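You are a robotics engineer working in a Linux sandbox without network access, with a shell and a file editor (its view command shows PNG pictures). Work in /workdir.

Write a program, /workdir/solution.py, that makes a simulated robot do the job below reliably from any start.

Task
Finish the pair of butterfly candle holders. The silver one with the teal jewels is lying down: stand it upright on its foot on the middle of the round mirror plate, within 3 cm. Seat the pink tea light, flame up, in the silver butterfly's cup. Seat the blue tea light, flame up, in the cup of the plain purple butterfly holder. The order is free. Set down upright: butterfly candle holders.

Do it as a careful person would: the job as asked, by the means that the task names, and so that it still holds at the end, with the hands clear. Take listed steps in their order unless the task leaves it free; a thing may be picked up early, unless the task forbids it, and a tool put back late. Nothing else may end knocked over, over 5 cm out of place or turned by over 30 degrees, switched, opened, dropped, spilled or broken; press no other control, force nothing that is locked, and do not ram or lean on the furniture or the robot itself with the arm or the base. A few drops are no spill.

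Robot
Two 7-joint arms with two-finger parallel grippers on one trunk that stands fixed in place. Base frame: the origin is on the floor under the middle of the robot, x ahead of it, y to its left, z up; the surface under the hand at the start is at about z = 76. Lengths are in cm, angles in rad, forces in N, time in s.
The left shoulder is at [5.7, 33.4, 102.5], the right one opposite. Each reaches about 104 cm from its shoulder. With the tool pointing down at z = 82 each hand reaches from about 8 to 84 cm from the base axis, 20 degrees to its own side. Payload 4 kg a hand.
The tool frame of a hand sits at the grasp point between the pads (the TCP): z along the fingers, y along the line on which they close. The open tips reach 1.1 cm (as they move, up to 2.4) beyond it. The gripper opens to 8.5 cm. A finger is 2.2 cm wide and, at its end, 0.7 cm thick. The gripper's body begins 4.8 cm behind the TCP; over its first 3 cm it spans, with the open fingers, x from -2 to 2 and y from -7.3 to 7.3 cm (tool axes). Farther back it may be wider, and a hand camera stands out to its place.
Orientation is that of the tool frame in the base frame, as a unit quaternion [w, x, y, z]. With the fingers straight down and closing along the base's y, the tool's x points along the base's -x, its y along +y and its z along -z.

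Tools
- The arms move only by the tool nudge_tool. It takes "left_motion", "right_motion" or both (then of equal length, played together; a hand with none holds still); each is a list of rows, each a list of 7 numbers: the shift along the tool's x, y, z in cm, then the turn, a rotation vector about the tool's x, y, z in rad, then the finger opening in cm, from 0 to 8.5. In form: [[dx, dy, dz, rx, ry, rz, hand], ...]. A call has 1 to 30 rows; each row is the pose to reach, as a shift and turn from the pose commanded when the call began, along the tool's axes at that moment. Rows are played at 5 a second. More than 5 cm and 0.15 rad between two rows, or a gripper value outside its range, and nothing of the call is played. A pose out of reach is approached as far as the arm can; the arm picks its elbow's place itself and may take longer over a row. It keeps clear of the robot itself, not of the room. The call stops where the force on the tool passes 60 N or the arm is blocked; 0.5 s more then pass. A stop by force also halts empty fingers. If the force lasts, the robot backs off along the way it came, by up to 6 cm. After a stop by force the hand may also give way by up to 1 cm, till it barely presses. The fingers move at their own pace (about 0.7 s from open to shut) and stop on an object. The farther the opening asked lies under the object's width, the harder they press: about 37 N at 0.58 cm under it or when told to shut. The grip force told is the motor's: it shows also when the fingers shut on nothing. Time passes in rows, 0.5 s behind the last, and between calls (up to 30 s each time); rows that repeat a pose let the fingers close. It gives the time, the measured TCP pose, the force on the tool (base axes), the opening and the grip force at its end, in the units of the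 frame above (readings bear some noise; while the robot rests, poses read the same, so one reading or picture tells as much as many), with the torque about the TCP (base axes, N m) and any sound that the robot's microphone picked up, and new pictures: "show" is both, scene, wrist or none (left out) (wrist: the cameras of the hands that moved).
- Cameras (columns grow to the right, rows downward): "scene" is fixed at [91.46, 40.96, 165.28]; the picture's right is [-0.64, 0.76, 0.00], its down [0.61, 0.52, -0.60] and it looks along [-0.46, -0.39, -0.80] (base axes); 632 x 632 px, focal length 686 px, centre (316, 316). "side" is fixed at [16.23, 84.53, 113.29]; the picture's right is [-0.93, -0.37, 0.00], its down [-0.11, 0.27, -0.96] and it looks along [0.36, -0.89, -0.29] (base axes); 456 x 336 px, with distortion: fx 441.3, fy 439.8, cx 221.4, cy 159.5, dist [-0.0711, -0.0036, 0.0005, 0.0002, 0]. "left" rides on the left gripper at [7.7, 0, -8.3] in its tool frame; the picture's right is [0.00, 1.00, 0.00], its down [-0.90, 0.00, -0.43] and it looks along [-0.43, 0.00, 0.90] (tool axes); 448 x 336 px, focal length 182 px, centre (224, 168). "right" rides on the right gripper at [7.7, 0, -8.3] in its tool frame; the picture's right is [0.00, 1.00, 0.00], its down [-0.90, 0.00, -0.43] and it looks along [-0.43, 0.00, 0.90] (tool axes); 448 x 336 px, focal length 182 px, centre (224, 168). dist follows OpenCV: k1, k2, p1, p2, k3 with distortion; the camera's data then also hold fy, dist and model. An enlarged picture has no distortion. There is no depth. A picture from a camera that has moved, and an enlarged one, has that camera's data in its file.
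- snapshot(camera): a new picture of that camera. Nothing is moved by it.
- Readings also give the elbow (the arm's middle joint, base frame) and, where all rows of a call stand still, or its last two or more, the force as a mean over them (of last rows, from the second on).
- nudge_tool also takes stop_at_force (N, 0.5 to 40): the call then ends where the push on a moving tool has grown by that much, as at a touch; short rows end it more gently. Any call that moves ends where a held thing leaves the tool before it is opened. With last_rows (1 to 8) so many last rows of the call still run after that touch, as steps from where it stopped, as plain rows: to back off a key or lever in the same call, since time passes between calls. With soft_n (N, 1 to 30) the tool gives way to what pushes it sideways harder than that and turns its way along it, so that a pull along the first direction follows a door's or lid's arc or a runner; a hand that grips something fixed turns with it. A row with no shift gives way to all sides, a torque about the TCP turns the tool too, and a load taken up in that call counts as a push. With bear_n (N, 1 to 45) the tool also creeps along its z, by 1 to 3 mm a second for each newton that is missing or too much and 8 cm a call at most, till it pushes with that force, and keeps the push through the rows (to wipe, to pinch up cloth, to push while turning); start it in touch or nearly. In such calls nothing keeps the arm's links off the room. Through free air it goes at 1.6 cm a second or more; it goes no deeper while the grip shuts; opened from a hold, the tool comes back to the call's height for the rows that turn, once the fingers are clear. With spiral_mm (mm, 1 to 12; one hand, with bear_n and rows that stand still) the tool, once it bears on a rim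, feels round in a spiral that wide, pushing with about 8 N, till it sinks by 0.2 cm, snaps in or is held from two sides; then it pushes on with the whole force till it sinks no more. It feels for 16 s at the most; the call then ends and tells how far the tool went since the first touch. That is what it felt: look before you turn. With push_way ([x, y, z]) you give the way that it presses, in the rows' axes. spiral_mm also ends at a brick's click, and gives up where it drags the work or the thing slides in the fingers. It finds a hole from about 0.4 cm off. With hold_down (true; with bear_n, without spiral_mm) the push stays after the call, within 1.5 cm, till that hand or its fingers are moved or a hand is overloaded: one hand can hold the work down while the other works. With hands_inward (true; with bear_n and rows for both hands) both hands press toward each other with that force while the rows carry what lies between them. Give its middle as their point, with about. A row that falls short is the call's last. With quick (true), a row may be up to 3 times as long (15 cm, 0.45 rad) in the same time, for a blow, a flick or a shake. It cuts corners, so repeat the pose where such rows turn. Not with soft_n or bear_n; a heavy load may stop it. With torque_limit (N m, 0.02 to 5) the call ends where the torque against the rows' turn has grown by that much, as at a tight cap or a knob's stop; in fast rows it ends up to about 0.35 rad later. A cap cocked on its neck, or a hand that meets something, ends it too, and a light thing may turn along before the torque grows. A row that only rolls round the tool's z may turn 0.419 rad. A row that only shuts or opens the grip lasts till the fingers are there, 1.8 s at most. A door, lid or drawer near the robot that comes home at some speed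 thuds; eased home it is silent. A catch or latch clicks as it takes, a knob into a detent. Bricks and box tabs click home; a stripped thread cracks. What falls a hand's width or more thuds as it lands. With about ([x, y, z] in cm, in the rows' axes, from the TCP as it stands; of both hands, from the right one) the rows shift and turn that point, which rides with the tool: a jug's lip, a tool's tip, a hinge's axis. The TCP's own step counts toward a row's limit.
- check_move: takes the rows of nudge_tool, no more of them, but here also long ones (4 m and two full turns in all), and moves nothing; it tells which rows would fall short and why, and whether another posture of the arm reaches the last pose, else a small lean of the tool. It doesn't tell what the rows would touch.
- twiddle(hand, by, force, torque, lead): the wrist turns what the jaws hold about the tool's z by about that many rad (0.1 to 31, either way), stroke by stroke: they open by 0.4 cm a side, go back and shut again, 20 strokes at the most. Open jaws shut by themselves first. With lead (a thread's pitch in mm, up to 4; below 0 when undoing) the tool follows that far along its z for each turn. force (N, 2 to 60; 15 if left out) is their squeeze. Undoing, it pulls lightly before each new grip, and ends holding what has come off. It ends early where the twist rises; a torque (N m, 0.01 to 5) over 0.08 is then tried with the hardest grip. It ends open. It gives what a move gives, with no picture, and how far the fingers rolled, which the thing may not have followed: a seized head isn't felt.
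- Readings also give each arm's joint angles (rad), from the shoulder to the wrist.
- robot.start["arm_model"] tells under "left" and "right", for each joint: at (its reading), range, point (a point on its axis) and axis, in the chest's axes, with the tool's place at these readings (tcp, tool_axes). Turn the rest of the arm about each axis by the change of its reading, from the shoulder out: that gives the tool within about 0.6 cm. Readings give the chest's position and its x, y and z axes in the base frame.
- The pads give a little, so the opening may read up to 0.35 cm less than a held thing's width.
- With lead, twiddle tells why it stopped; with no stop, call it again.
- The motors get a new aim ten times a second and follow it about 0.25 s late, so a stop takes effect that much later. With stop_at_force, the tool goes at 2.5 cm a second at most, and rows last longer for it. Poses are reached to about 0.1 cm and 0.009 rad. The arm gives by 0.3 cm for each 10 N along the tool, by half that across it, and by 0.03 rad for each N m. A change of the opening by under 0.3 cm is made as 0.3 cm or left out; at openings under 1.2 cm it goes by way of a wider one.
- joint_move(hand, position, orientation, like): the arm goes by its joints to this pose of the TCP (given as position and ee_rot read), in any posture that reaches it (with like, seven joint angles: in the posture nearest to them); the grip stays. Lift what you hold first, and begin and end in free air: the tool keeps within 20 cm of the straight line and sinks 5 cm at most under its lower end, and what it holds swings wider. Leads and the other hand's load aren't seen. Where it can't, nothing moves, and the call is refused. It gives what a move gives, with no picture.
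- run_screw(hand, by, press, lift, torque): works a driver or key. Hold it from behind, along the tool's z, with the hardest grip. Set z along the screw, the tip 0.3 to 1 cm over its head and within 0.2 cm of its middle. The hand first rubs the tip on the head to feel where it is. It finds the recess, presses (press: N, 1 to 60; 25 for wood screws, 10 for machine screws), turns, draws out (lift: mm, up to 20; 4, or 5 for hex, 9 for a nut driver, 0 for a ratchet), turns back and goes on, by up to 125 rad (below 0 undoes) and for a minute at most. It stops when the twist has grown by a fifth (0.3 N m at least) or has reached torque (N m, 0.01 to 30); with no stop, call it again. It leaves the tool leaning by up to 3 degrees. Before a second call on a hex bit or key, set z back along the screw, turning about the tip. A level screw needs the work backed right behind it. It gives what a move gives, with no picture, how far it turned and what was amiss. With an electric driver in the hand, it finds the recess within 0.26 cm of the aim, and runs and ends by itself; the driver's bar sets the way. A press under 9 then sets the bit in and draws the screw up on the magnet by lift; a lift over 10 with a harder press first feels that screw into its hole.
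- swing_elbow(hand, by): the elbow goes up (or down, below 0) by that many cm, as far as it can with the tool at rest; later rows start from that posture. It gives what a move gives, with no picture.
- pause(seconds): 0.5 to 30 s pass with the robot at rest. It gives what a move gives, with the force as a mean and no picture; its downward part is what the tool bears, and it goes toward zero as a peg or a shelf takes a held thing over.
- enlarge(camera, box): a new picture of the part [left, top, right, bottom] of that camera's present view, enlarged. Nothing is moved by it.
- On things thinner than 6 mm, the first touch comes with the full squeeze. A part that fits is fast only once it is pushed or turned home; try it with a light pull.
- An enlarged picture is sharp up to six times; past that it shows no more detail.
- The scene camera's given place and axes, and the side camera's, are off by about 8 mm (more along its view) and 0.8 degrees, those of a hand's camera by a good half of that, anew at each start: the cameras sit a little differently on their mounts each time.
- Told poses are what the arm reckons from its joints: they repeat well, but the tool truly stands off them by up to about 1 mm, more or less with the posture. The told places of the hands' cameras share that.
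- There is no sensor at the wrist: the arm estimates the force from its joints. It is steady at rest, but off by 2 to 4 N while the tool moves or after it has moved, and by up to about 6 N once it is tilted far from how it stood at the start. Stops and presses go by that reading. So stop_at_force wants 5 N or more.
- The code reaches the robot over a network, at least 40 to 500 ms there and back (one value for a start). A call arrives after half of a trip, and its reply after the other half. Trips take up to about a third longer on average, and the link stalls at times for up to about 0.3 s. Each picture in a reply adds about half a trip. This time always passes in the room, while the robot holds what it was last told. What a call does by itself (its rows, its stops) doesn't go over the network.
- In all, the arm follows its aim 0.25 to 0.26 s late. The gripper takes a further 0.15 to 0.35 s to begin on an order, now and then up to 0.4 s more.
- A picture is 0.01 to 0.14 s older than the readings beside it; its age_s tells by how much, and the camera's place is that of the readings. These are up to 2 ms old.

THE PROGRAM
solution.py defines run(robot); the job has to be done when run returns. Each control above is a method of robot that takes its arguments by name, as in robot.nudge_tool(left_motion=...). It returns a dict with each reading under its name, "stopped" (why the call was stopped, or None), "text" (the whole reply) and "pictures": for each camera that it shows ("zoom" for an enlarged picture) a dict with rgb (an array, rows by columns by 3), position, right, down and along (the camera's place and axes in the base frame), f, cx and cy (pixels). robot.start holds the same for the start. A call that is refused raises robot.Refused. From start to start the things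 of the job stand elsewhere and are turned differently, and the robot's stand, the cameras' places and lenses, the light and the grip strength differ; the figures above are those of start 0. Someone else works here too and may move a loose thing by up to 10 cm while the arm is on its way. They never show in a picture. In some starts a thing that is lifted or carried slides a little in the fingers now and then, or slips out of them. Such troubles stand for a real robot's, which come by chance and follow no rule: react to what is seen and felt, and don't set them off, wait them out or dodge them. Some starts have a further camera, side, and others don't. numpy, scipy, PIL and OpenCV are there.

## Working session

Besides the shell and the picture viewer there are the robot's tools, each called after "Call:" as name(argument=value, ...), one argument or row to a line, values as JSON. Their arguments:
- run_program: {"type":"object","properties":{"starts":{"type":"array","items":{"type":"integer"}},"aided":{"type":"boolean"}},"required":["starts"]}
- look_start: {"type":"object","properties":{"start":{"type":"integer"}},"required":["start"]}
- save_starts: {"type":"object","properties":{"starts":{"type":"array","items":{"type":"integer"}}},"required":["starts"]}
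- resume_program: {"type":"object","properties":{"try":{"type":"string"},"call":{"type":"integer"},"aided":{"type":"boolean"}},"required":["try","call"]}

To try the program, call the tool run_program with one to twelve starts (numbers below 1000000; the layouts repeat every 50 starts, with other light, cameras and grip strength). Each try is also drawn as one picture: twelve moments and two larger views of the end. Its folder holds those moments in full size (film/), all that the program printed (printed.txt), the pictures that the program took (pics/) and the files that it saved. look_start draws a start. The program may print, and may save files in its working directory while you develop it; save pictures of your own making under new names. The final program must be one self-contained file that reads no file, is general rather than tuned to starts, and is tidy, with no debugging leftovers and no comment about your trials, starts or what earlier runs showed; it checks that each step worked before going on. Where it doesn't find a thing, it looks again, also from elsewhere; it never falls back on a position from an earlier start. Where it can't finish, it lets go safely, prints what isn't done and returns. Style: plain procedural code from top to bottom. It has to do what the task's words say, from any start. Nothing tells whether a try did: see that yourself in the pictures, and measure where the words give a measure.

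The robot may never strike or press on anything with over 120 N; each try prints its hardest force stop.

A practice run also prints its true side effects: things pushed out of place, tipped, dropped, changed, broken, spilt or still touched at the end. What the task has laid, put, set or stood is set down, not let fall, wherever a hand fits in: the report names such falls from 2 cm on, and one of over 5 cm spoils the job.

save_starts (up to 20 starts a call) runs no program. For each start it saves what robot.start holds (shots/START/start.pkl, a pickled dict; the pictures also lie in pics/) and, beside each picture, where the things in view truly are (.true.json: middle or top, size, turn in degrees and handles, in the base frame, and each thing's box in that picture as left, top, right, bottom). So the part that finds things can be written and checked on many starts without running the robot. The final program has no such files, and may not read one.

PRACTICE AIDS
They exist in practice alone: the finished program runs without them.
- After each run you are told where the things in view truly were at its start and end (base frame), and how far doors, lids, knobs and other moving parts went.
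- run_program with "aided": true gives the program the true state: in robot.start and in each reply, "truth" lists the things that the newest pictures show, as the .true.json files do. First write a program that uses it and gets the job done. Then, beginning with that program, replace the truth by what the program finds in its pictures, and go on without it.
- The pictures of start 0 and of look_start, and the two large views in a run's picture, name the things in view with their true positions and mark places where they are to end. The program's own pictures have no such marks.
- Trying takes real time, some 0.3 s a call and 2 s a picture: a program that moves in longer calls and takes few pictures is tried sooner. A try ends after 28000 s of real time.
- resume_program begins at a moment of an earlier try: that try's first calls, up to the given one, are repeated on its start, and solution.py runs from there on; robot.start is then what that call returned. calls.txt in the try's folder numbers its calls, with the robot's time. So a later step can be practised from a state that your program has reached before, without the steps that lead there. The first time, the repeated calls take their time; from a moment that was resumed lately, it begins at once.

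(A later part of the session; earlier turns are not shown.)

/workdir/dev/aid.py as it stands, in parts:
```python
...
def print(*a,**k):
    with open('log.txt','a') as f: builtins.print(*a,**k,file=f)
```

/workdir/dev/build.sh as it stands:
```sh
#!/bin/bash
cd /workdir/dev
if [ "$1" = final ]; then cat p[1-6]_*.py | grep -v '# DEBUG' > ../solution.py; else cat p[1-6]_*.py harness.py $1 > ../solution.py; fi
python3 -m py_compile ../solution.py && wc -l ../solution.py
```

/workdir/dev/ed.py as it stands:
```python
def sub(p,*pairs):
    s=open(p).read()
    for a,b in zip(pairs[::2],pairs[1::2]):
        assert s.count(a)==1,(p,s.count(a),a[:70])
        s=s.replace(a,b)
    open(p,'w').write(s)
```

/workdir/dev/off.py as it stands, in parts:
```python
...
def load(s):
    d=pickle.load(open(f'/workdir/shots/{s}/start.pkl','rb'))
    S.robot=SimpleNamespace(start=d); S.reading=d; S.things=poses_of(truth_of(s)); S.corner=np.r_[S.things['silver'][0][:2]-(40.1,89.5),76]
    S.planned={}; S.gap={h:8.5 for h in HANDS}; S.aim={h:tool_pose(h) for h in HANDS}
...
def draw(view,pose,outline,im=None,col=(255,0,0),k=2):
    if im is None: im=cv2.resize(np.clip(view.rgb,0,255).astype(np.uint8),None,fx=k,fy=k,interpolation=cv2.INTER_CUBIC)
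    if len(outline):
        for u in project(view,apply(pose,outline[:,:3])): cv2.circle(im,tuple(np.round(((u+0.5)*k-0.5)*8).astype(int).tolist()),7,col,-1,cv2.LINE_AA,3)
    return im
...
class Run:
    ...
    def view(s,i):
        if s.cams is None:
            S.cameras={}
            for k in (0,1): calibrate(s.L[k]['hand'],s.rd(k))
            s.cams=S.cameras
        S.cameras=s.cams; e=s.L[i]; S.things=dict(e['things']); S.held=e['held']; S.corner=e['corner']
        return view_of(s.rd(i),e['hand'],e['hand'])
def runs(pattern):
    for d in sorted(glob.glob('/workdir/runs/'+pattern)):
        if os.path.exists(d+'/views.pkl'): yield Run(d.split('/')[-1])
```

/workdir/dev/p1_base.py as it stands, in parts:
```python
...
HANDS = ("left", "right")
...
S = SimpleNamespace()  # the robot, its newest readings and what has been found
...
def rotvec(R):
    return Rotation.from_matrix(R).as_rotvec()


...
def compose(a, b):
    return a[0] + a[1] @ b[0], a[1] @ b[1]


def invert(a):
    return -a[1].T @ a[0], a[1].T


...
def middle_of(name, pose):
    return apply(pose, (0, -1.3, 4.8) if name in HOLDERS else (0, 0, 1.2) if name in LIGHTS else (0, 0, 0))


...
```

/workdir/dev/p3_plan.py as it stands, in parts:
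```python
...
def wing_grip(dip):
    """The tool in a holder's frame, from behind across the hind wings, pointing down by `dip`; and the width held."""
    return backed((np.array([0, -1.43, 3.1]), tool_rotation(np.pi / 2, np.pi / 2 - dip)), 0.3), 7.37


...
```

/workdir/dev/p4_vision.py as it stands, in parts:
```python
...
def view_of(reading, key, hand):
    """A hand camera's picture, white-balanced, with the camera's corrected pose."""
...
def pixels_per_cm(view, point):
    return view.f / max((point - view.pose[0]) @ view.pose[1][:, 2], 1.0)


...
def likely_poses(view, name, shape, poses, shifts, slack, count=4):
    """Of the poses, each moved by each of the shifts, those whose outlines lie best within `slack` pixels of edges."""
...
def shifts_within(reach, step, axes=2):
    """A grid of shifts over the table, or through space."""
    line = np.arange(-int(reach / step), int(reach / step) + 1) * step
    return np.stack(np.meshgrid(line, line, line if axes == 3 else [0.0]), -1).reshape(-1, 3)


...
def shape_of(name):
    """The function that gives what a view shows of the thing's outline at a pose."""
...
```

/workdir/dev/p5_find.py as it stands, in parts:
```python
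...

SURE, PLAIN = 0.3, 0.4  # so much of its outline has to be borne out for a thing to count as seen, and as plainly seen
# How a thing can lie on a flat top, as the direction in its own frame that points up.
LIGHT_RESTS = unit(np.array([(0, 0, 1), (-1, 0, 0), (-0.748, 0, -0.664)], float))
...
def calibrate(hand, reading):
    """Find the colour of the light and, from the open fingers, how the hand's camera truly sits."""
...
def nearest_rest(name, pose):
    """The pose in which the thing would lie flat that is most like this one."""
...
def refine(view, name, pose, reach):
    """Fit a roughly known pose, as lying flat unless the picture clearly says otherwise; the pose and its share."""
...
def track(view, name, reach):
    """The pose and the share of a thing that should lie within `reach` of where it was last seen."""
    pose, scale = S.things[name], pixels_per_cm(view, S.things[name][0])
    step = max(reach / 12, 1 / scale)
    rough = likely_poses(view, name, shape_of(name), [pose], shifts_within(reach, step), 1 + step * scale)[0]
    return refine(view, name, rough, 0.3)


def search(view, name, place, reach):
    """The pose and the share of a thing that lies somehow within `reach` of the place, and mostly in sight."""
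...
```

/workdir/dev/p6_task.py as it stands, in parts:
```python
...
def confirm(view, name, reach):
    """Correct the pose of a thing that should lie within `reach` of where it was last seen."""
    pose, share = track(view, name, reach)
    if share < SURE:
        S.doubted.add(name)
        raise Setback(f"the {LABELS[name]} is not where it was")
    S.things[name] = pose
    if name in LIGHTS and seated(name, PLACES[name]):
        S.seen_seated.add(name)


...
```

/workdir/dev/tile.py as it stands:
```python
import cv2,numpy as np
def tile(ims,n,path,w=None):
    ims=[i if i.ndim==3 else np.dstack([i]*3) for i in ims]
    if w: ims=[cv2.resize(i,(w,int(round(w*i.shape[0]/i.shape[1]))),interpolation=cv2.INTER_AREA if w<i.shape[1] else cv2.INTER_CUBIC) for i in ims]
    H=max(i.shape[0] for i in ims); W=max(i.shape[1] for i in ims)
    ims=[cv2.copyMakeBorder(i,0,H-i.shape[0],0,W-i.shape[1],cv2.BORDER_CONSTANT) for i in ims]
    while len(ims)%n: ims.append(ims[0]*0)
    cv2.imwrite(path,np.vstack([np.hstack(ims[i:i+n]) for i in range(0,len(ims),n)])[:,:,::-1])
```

View /workdir/runs/031_start6605/film.png

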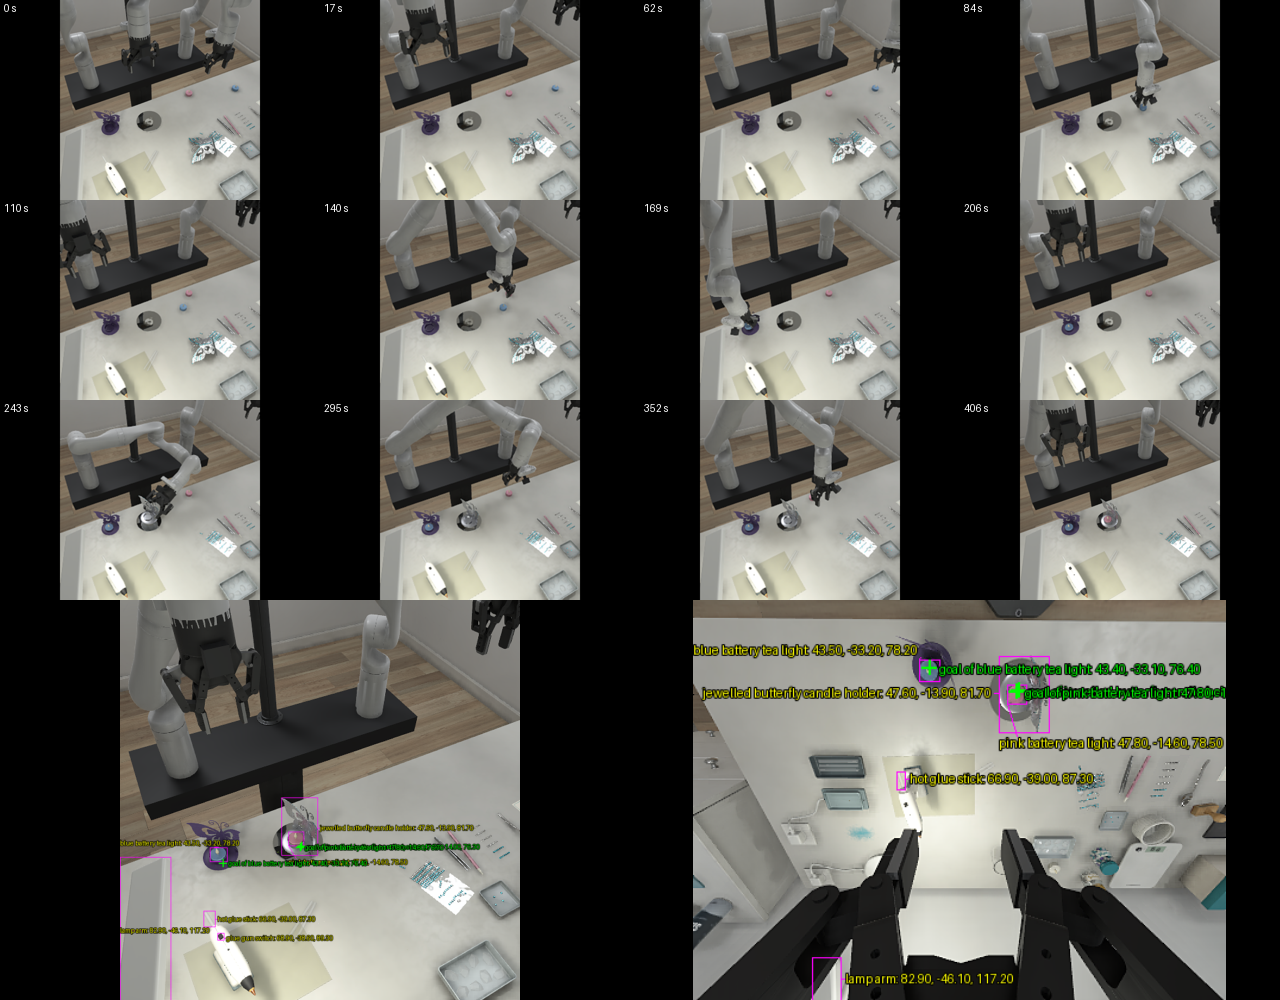

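View /workdir/runs/031_start3302/film.png

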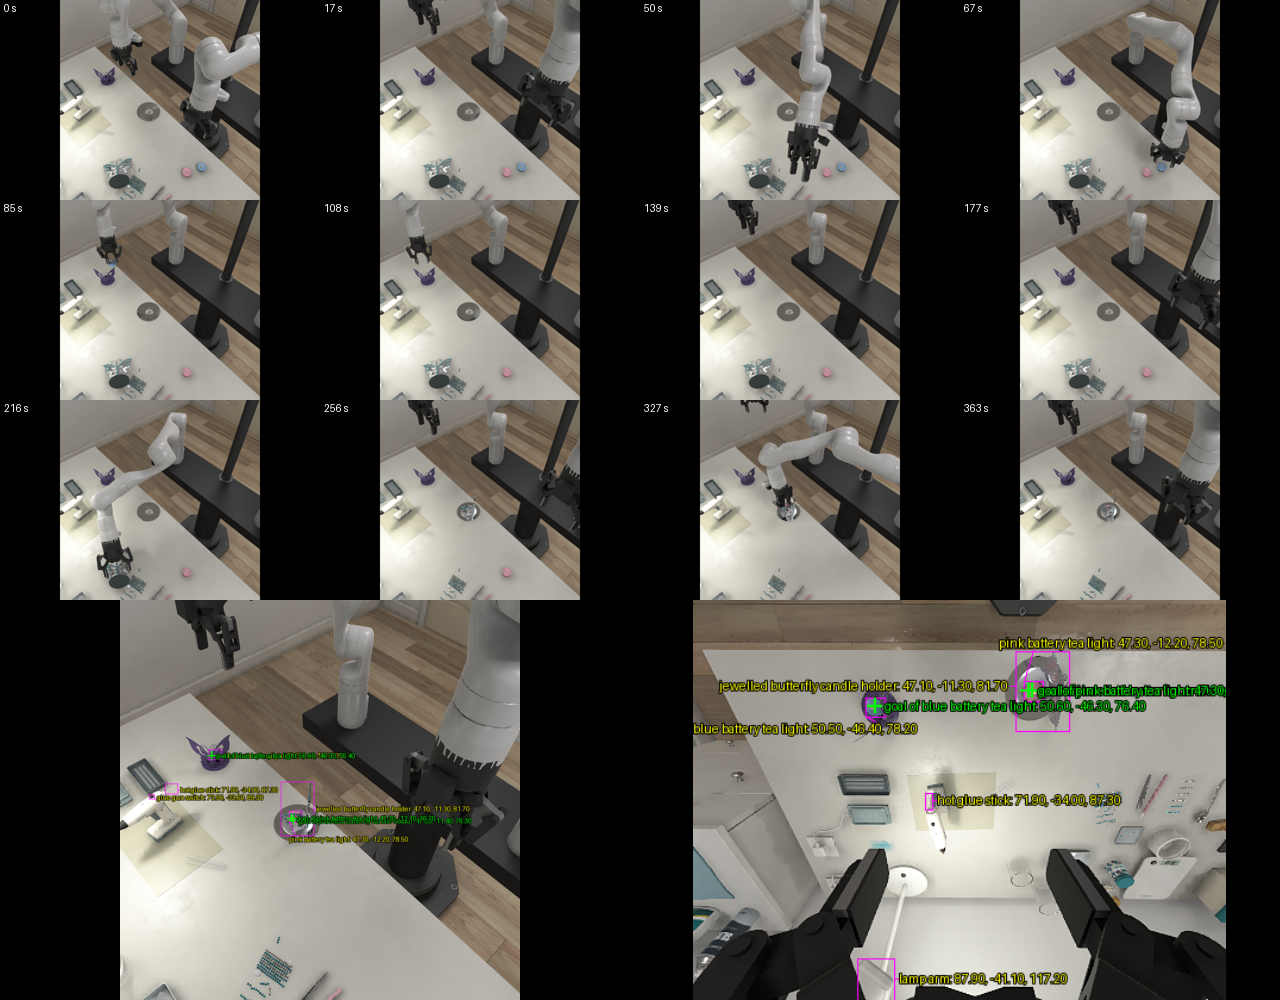

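```bash
cd /workdir/runs/031_start3302; awk '$2>120 && $2<235' calls.txt | grep -v "joint_move" | tr '\n' ';'; ls pics | grep png | tr '\n' ' '
```

```text
55 125.7 s pause;56 126.1 s snapshot;57 126.6 s snapshot;58 127.0 s enlarge;59 127.6 s enlarge;60 128.2 s enlarge;61 128.7 s enlarge;62 129.3 s enlarge;66 145.9 s nudge_tool;69 155.2 s pause;70 155.6 s enlarge;71 157.7 s pause;72 159.2 s nudge_tool;73 165.1 s nudge_tool;79 179.9 s pause;80 180.2 s snapshot;81 180.8 s snapshot;82 181.3 s enlarge;83 181.8 s enlarge;84 182.3 s enlarge;85 184.7 s enlarge;86 185.2 s enlarge;89 196.0 s nudge_tool;93 207.4 s pause;94 207.8 s enlarge;95 211.2 s nudge_tool;96 212.5 s pause;97 212.9 s enlarge;98 215.9 s nudge_tool;99 217.3 s pause;100 217.7 s enlarge;101 219.3 s nudge_tool;102 221.6 s nudge_tool;103 223.3 s nudge_tool;104 229.4 s nudge_tool;105 230.4 s nudge_tool;106 231.8 s pause;107 232.1 s enlarge;108 234.9 s nudge_tool;000_left.png 000_right.png 000_scene.png 000_side.png 006_left.png 007_right.png 008_zoom.png 010_zoom.png 011_zoom.png 013_zoom.png 014_zoom.png 032_zoom.png 036_zoom.png 039_zoom.png 051_zoom.png 056_zoom.png 061_zoom.png 066_zoom.png 075_left.png 076_right.png 077_zoom.png 078_zoom.png 079_zoom.png 080_zoom.png 081_zoom.png 091_zoom.png 104_left.png 105_right.png 106_zoom.png 107_zoom.png 108_zoom.png 109_zoom.png 110_zoom.png 120_zoom.png 123_zoom.png 127_zoom.png 135_zoom.png 142_zoom.png 150_left.png 151_right.png 152_zoom.png 153_zoom.png 154_zoom.png 155_zoom.png 156_zoom.png 166_zoom.png 169_zoom.png 172_zoom.png 180_zoom.png 184_zoom.png 189_zoom.png 193_zoom.png 202_left.png 203_right.png 204_zoom.png 205_zoom.png 206_zoom.png 207_zoom.png 208_zoom.png 
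```

```bash
cd /workdir/runs/031_start3302/pics; python3 -c "
import cv2,numpy as np,json
n=['011','079','091','108','120','123']
im=[cv2.resize(cv2.imread(k+'_zoom.png'),(448,336)) for k in n]
for k in n: print(k,json.load(open(k+'_zoom.json')))
cv2.imwrite('/workdir/dev/a.png',np.vstack([np.hstack(im[:3]),np.hstack(im[3:])]))"
```

```text
011 {'position': [43.49, 26.99, 129.49], 'right': [-0.0003, 1.0, -0.0018], 'down': [0.8558, 0.0013, 0.5173], 'along': [0.5173, -0.0014, -0.8558], 'f': 652.1, 'cx': 350.9, 'cy': 160.9, 'age_s': 0.032}
079 {'position': [43.5, 26.97, 129.5], 'right': [-0.0039, 1.0, -0.0047], 'down': [0.8562, 0.0058, 0.5166], 'along': [0.5166, -0.0019, -0.8562], 'f': 918.3, 'cx': 538.6, 'cy': 112.6, 'age_s': 0.04}
091 {'position': [70.06, -9.57, 86.66], 'right': [-0.8974, 0.4414, 0.0018], 'down': [0.1256, 0.2516, 0.9596], 'along': [0.4231, 0.8614, -0.2813], 'f': 395.4, 'cx': 215.3, 'cy': 199.4, 'age_s': 0.016}
108 {'position': [43.47, 26.9, 129.5], 'right': [-0.0044, 1.0, 0.0], 'down': [0.8563, 0.0038, 0.5163], 'along': [0.5163, 0.0023, -0.8563], 'f': 675.4, 'cx': 455.4, 'cy': 127.3, 'age_s': 0.023}
120 {'position': [70.45, -9.97, 86.0], 'right': [-0.8996, 0.4367, 0.0008], 'down': [0.1176, 0.2406, 0.9635], 'along': [0.4206, 0.8668, -0.2678], 'f': 395.4, 'cx': 213.2, 'cy': 199.4, 'age_s': 0.037}
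123 {'position': [72.19, -6.57, 82.85], 'right': [-0.8995, 0.437, -0.0052], 'down': [0.1171, 0.2525, 0.9605], 'along': [0.4211, 0.8634, -0.2783], 'f': 293.3, 'cx': 212.7, 'cy': 152.7, 'age_s': 0.028}
```

View /workdir/dev/a.png

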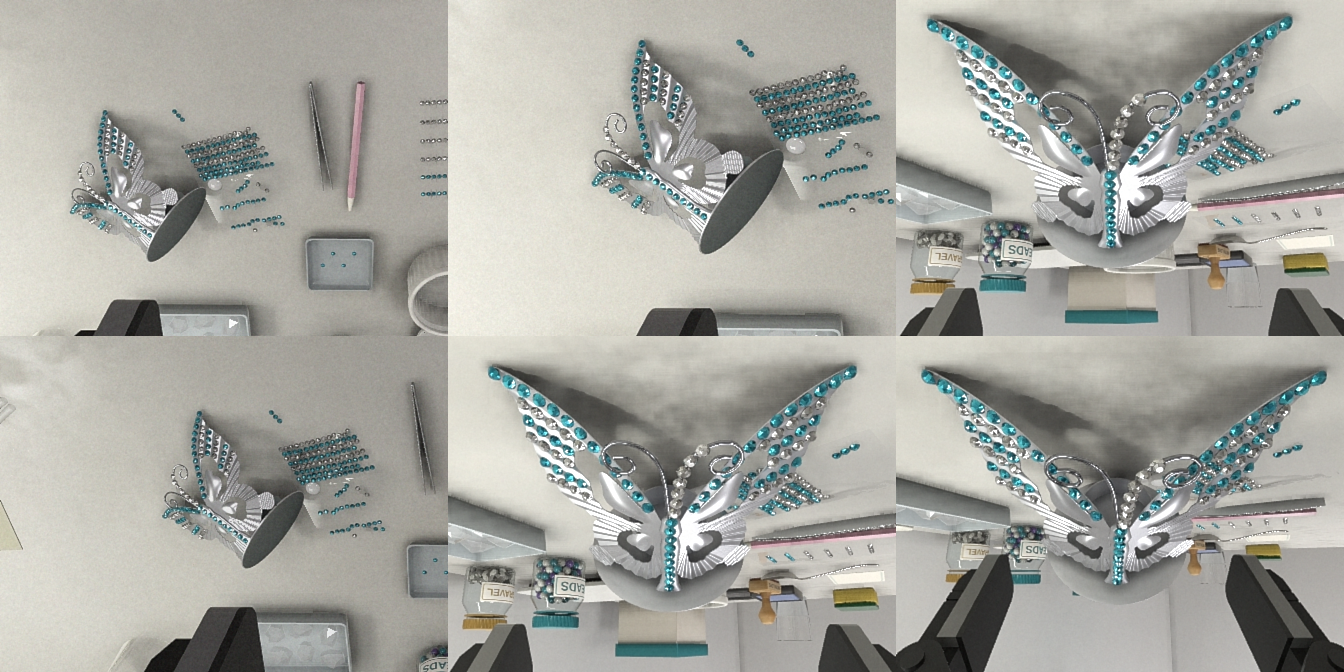

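Call:
save_starts(
  starts=[3302],
)

```text
shots/3302: start.pkl, pics/000_scene.true.json, pics/000_right.true.json, pics/000_left.true.json, pics/000_side.true.json
```

```bash
cd /workdir/dev; cat > e17.py <<'E'
exec(open('off.py').read())
load(3302); true=dict(S.things); S.held=None
for h in HANDS: calibrate(h,S.reading)
def V(k,h,gap=8.5):
    p=json.load(open(f'/workdir/runs/031_start3302/pics/{k}_zoom.json')); p['rgb']=cv2.imread(f'/workdir/runs/031_start3302/pics/{k}_zoom.png')[...,::-1]
    return view_of({'pictures':{h:p},h+'_finger_gap':gap},h,h)
def er(p): return (middle_of('silver',p)-middle_of('silver',true['silver'])), round(np.degrees(np.linalg.norm(rotvec(p[1]@true['silver'][1].T))),1)
del S.things['silver']
v=V('011','left'); p,s=search(v,'silver',middle_of('silver',true['silver'])+(0,6,2),10); print(er(p),s)
S.things['silver']=p
v=V('091','right'); q,s=track(v,'silver',1.5); print(er(q),s)
S.things['silver']=nearest_rest('silver',p); q,s=track(v,'silver',1.5); print(er(q),s)
job=SimpleNamespace(grip=wing_grip(np.radians(26))[0])
p=compose((v.tool[0]+9*v.tool[1][:,2],v.tool[1]),invert(job.grip)); print('from hover',er(p))
S.things['silver']=p; q,s=track(v,'silver',1.5); print(er(q),s)
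S.things['silver']=nearest_rest('silver',p); q,s=track(v,'silver',1.5); print(er(q),s)
E
python3 e17.py
```

```text
(array([-0.32,  0.09,  0.55]), np.float64(0.6)) 0.5111649716387934
(array([-0.01, -0.11,  0.1 ]), np.float64(0.5)) 0.45504834823917134
(array([-0.01, -0.09,  0.09]), np.float64(0.5)) 0.4538855247955395
from hover (array([-0.42,  0.16,  0.59]), np.float64(0.8))
(array([-0.25, -0.94,  0.1 ]), np.float64(2.5)) 0.20663810312095754
(array([-0.01, -0.1 ,  0.09]), np.float64(0.5)) 0.4527613916482435
```

```bash
cd /workdir/dev; cat > ed2.py <<'E'
from ed import sub
sub('p5_find.py',
'''    pose, scale = S.things[name], pixels_per_cm(view, S.things[name][0])
    step = max(reach / 12, 1 / scale)
    rough = likely_poses(view, name, shape_of(name), [pose], shifts_within(reach, step), 1 + step * scale)[0]
    return refine(view, name, rough, 0.3)
''','''    scale, best = pixels_per_cm(view, S.things[name][0]), (None, 0.0)
    step = max(reach / 12, 1 / scale)
    for guess in (S.things[name], nearest_rest(name, S.things[name])):
        rough = likely_poses(view, name, shape_of(name), [guess], shifts_within(reach, step), 1 + step * scale)[0]
        pose, share = refine(view, name, rough, 0.3)
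        best = (pose, share) if share > best[1] else best
        if share > PLAIN:
            break
    return best
''')
E
python3 ed2.py; cat > e18.py <<'E'
exec(open('off.py').read())
n=0
for pat in ('022*','023*','028*','029*','030*'):
  for r in runs(pat):
    for i,e in enumerate(r.L):
        for kind,name,a,res in e['calls']:
            if kind=='track':
                n+=1
                if res[1]<=PLAIN:
                    v=r.view(i); p,s=track(v,name,*a); t=e['truth'].get(name)
                    f=lambda p: None if p is None else middle_of(name,p)-middle_of(name,t)
                    print(r.dir[-11:],i,name,'old %.2f'%res[1],f(res[0]),'new %.2f'%s,f(p))
print(n)
E
python3 e18.py; python3 e17.py
```

```text
022_start36 13 purple old 0.32 [-0.09  0.02 -0.06] new 0.32 [-0.09  0.02 -0.06]
022_start37 36 pink old 0.03 [-3.18  4.91  0.05] new 0.03 [-3.18  4.91  0.05]
022_start38 25 silver old 0.37 [-0.   -0.1  -0.04] new 0.38 [ 0.   -0.09 -0.04]
022_start38 27 silver old 0.37 [0.06 0.02 0.01] new 0.37 [0.06 0.02 0.01]
022_start38 29 silver old 0.38 [-0.12  0.04  0.02] new 0.38 [-0.12  0.04  0.02]
023_start36 13 purple old 0.33 [-0.07  0.02 -0.06] new 0.35 [-0.06  0.03 -0.06]
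023_start36 27 silver old 0.07 [-0.49 -2.08 -0.11] new 0.07 [-0.49 -2.08 -0.11]
023_start47 10 blue old 0.03 [7.   5.4  0.04] new 0.03 [7.   5.4  0.04]
023_start48 25 purple old 0.34 [-0.04  0.02 -0.05] new 0.34 [-0.04  0.02 -0.05]
023_start49 10 blue old 0.01 [2.26 6.58 0.05] new 0.01 [2.26 6.58 0.05]
029_start17 33 blue old 0.02 [3.14 4.04 0.05] new 0.02 [3.03 3.42 0.06]
030_start21 10 pink old 0.01 [-4.3   0.03  0.05] new 0.01 [-4.3   0.03  0.05]
/030_start8 15 pink old 0.02 [-4.27 -0.92 -0.08] new 0.02 [-4.27 -0.92 -0.08]
/030_start8 76 pink old 0.02 [-4.4  -1.22  0.04] new 0.02 [-4.4  -1.22  0.04]
505
(array([-0.32,  0.09,  0.55]), np.float64(0.6)) 0.5111649716387934
(array([-0.01, -0.11,  0.1 ]), np.float64(0.5)) 0.45504834823917134
(array([-0.01, -0.09,  0.09]), np.float64(0.5)) 0.4538855247955395
from hover (array([-0.42,  0.16,  0.59]), np.float64(0.8))
(array([-0.01, -0.1 ,  0.09]), np.float64(0.5)) 0.4527613916482435
(array([-0.01, -0.1 ,  0.09]), np.float64(0.5)) 0.4527613916482435
```

```bash
cd /workdir/dev; for n in purple silver; do cat ../runs/0{19,2[0-9],30}*/log.txt | grep "track $n" | grep -v BAD | awk '{for(i=1;i<=NF;i++) if($i=="share") print $(i+1)}' | sort -n | awk '{a[NR]=$1} END{printf "n=%d:",NR; for(i=1;i<=22;i++) printf " %s",a[i]; print " med",a[int(NR/2)]}'; done; cat > e19.py <<'E'
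exec(open('off.py').read())
ims=[]
for n,i,name in (('022_start36',13,'purple'),('023_start48',25,'purple'),('022_start38',27,'silver')):
    r=Run(n); v=r.view(i); c=r.L[i]['calls'][0]; p,s=track(v,name,*c[2]); print(c[2],s)
    ims.append(cv2.resize(draw(v,p,shape_of(name)(v,p)),(672,504)))
cv2.imwrite('a.png',np.hstack(ims)[...,::-1])
E
python3 e19.py
```

```text
n=155: 0.32 0.33 0.34 0.41 0.45 0.51 0.51 0.53 0.54 0.55 0.55 0.55 0.56 0.57 0.57 0.57 0.57 0.58 0.58 0.58 0.58 0.58 med 0.65
n=411: 0.36 0.37 0.37 0.37 0.38 0.38 0.38 0.39 0.39 0.39 0.39 0.40 0.40 0.40 0.40 0.40 0.40 0.40 0.40 0.40 0.41 0.41 med 0.50
(0.4,) 0.31588348094832525
(0.4,) 0.3403003587176007
(1.5,) 0.3710915473463822
```

View /workdir/dev/a.png

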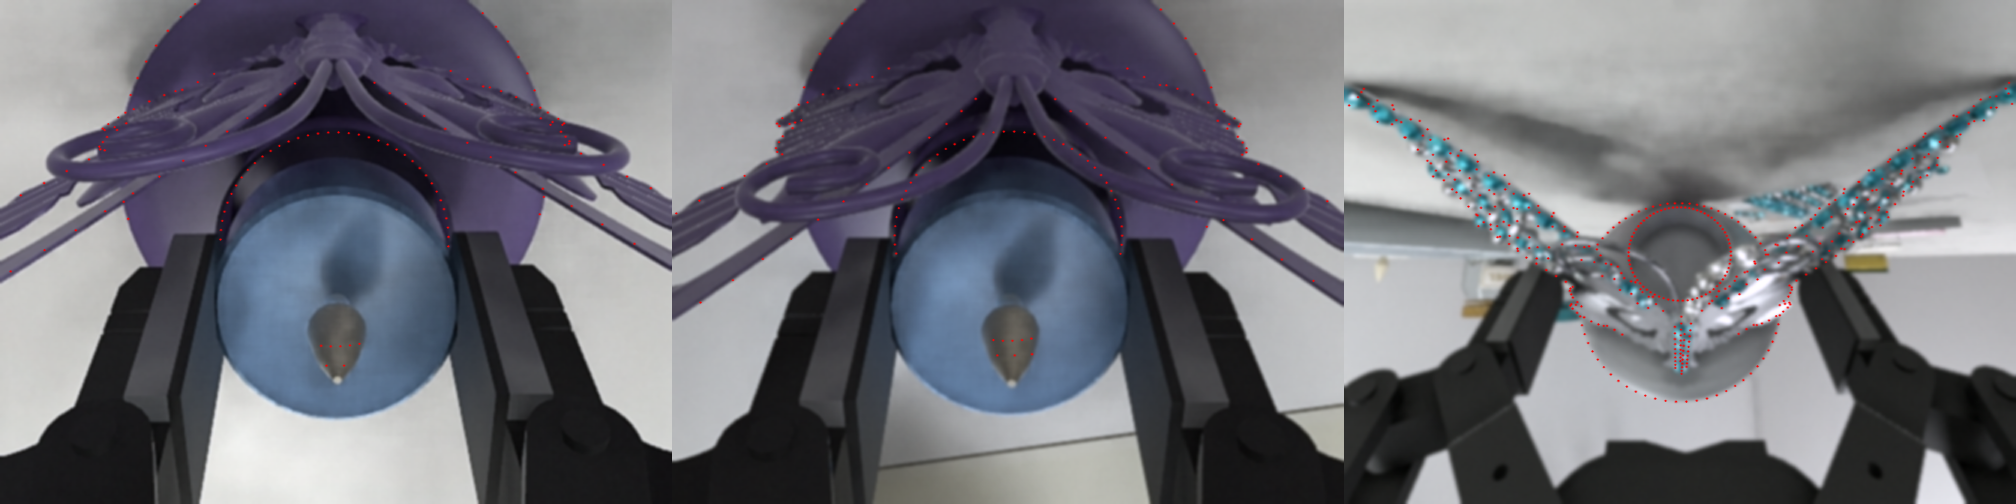

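```bash
cd /workdir/dev; cat > ed2.py <<'E'
from ed import sub
sub('p5_find.py',
'''SURE, PLAIN = 0.3, 0.4  # so much of its outline has to be borne out for a thing to count as seen, and as plainly seen
''','''# So much of its outline has to be borne out for a thing to count as still in its place, as seen, and as plainly seen.
GLIMPSED, SURE, PLAIN = 0.22, 0.3, 0.4
''')
sub('p6_task.py',
'''    if share < SURE:
        S.doubted.add(name)''','''    if share < (GLIMPSED if reach < 1 else SURE):
        S.doubted.add(name)''')
E
python3 ed2.py && ./build.sh final && python3 tidy.py | head -3 && cp ../solution.py safe_v3.py
```

```text
1556 ../solution.py
unused top: ['run']
hand_shape unused {'view', 'pose'}
S {}
```

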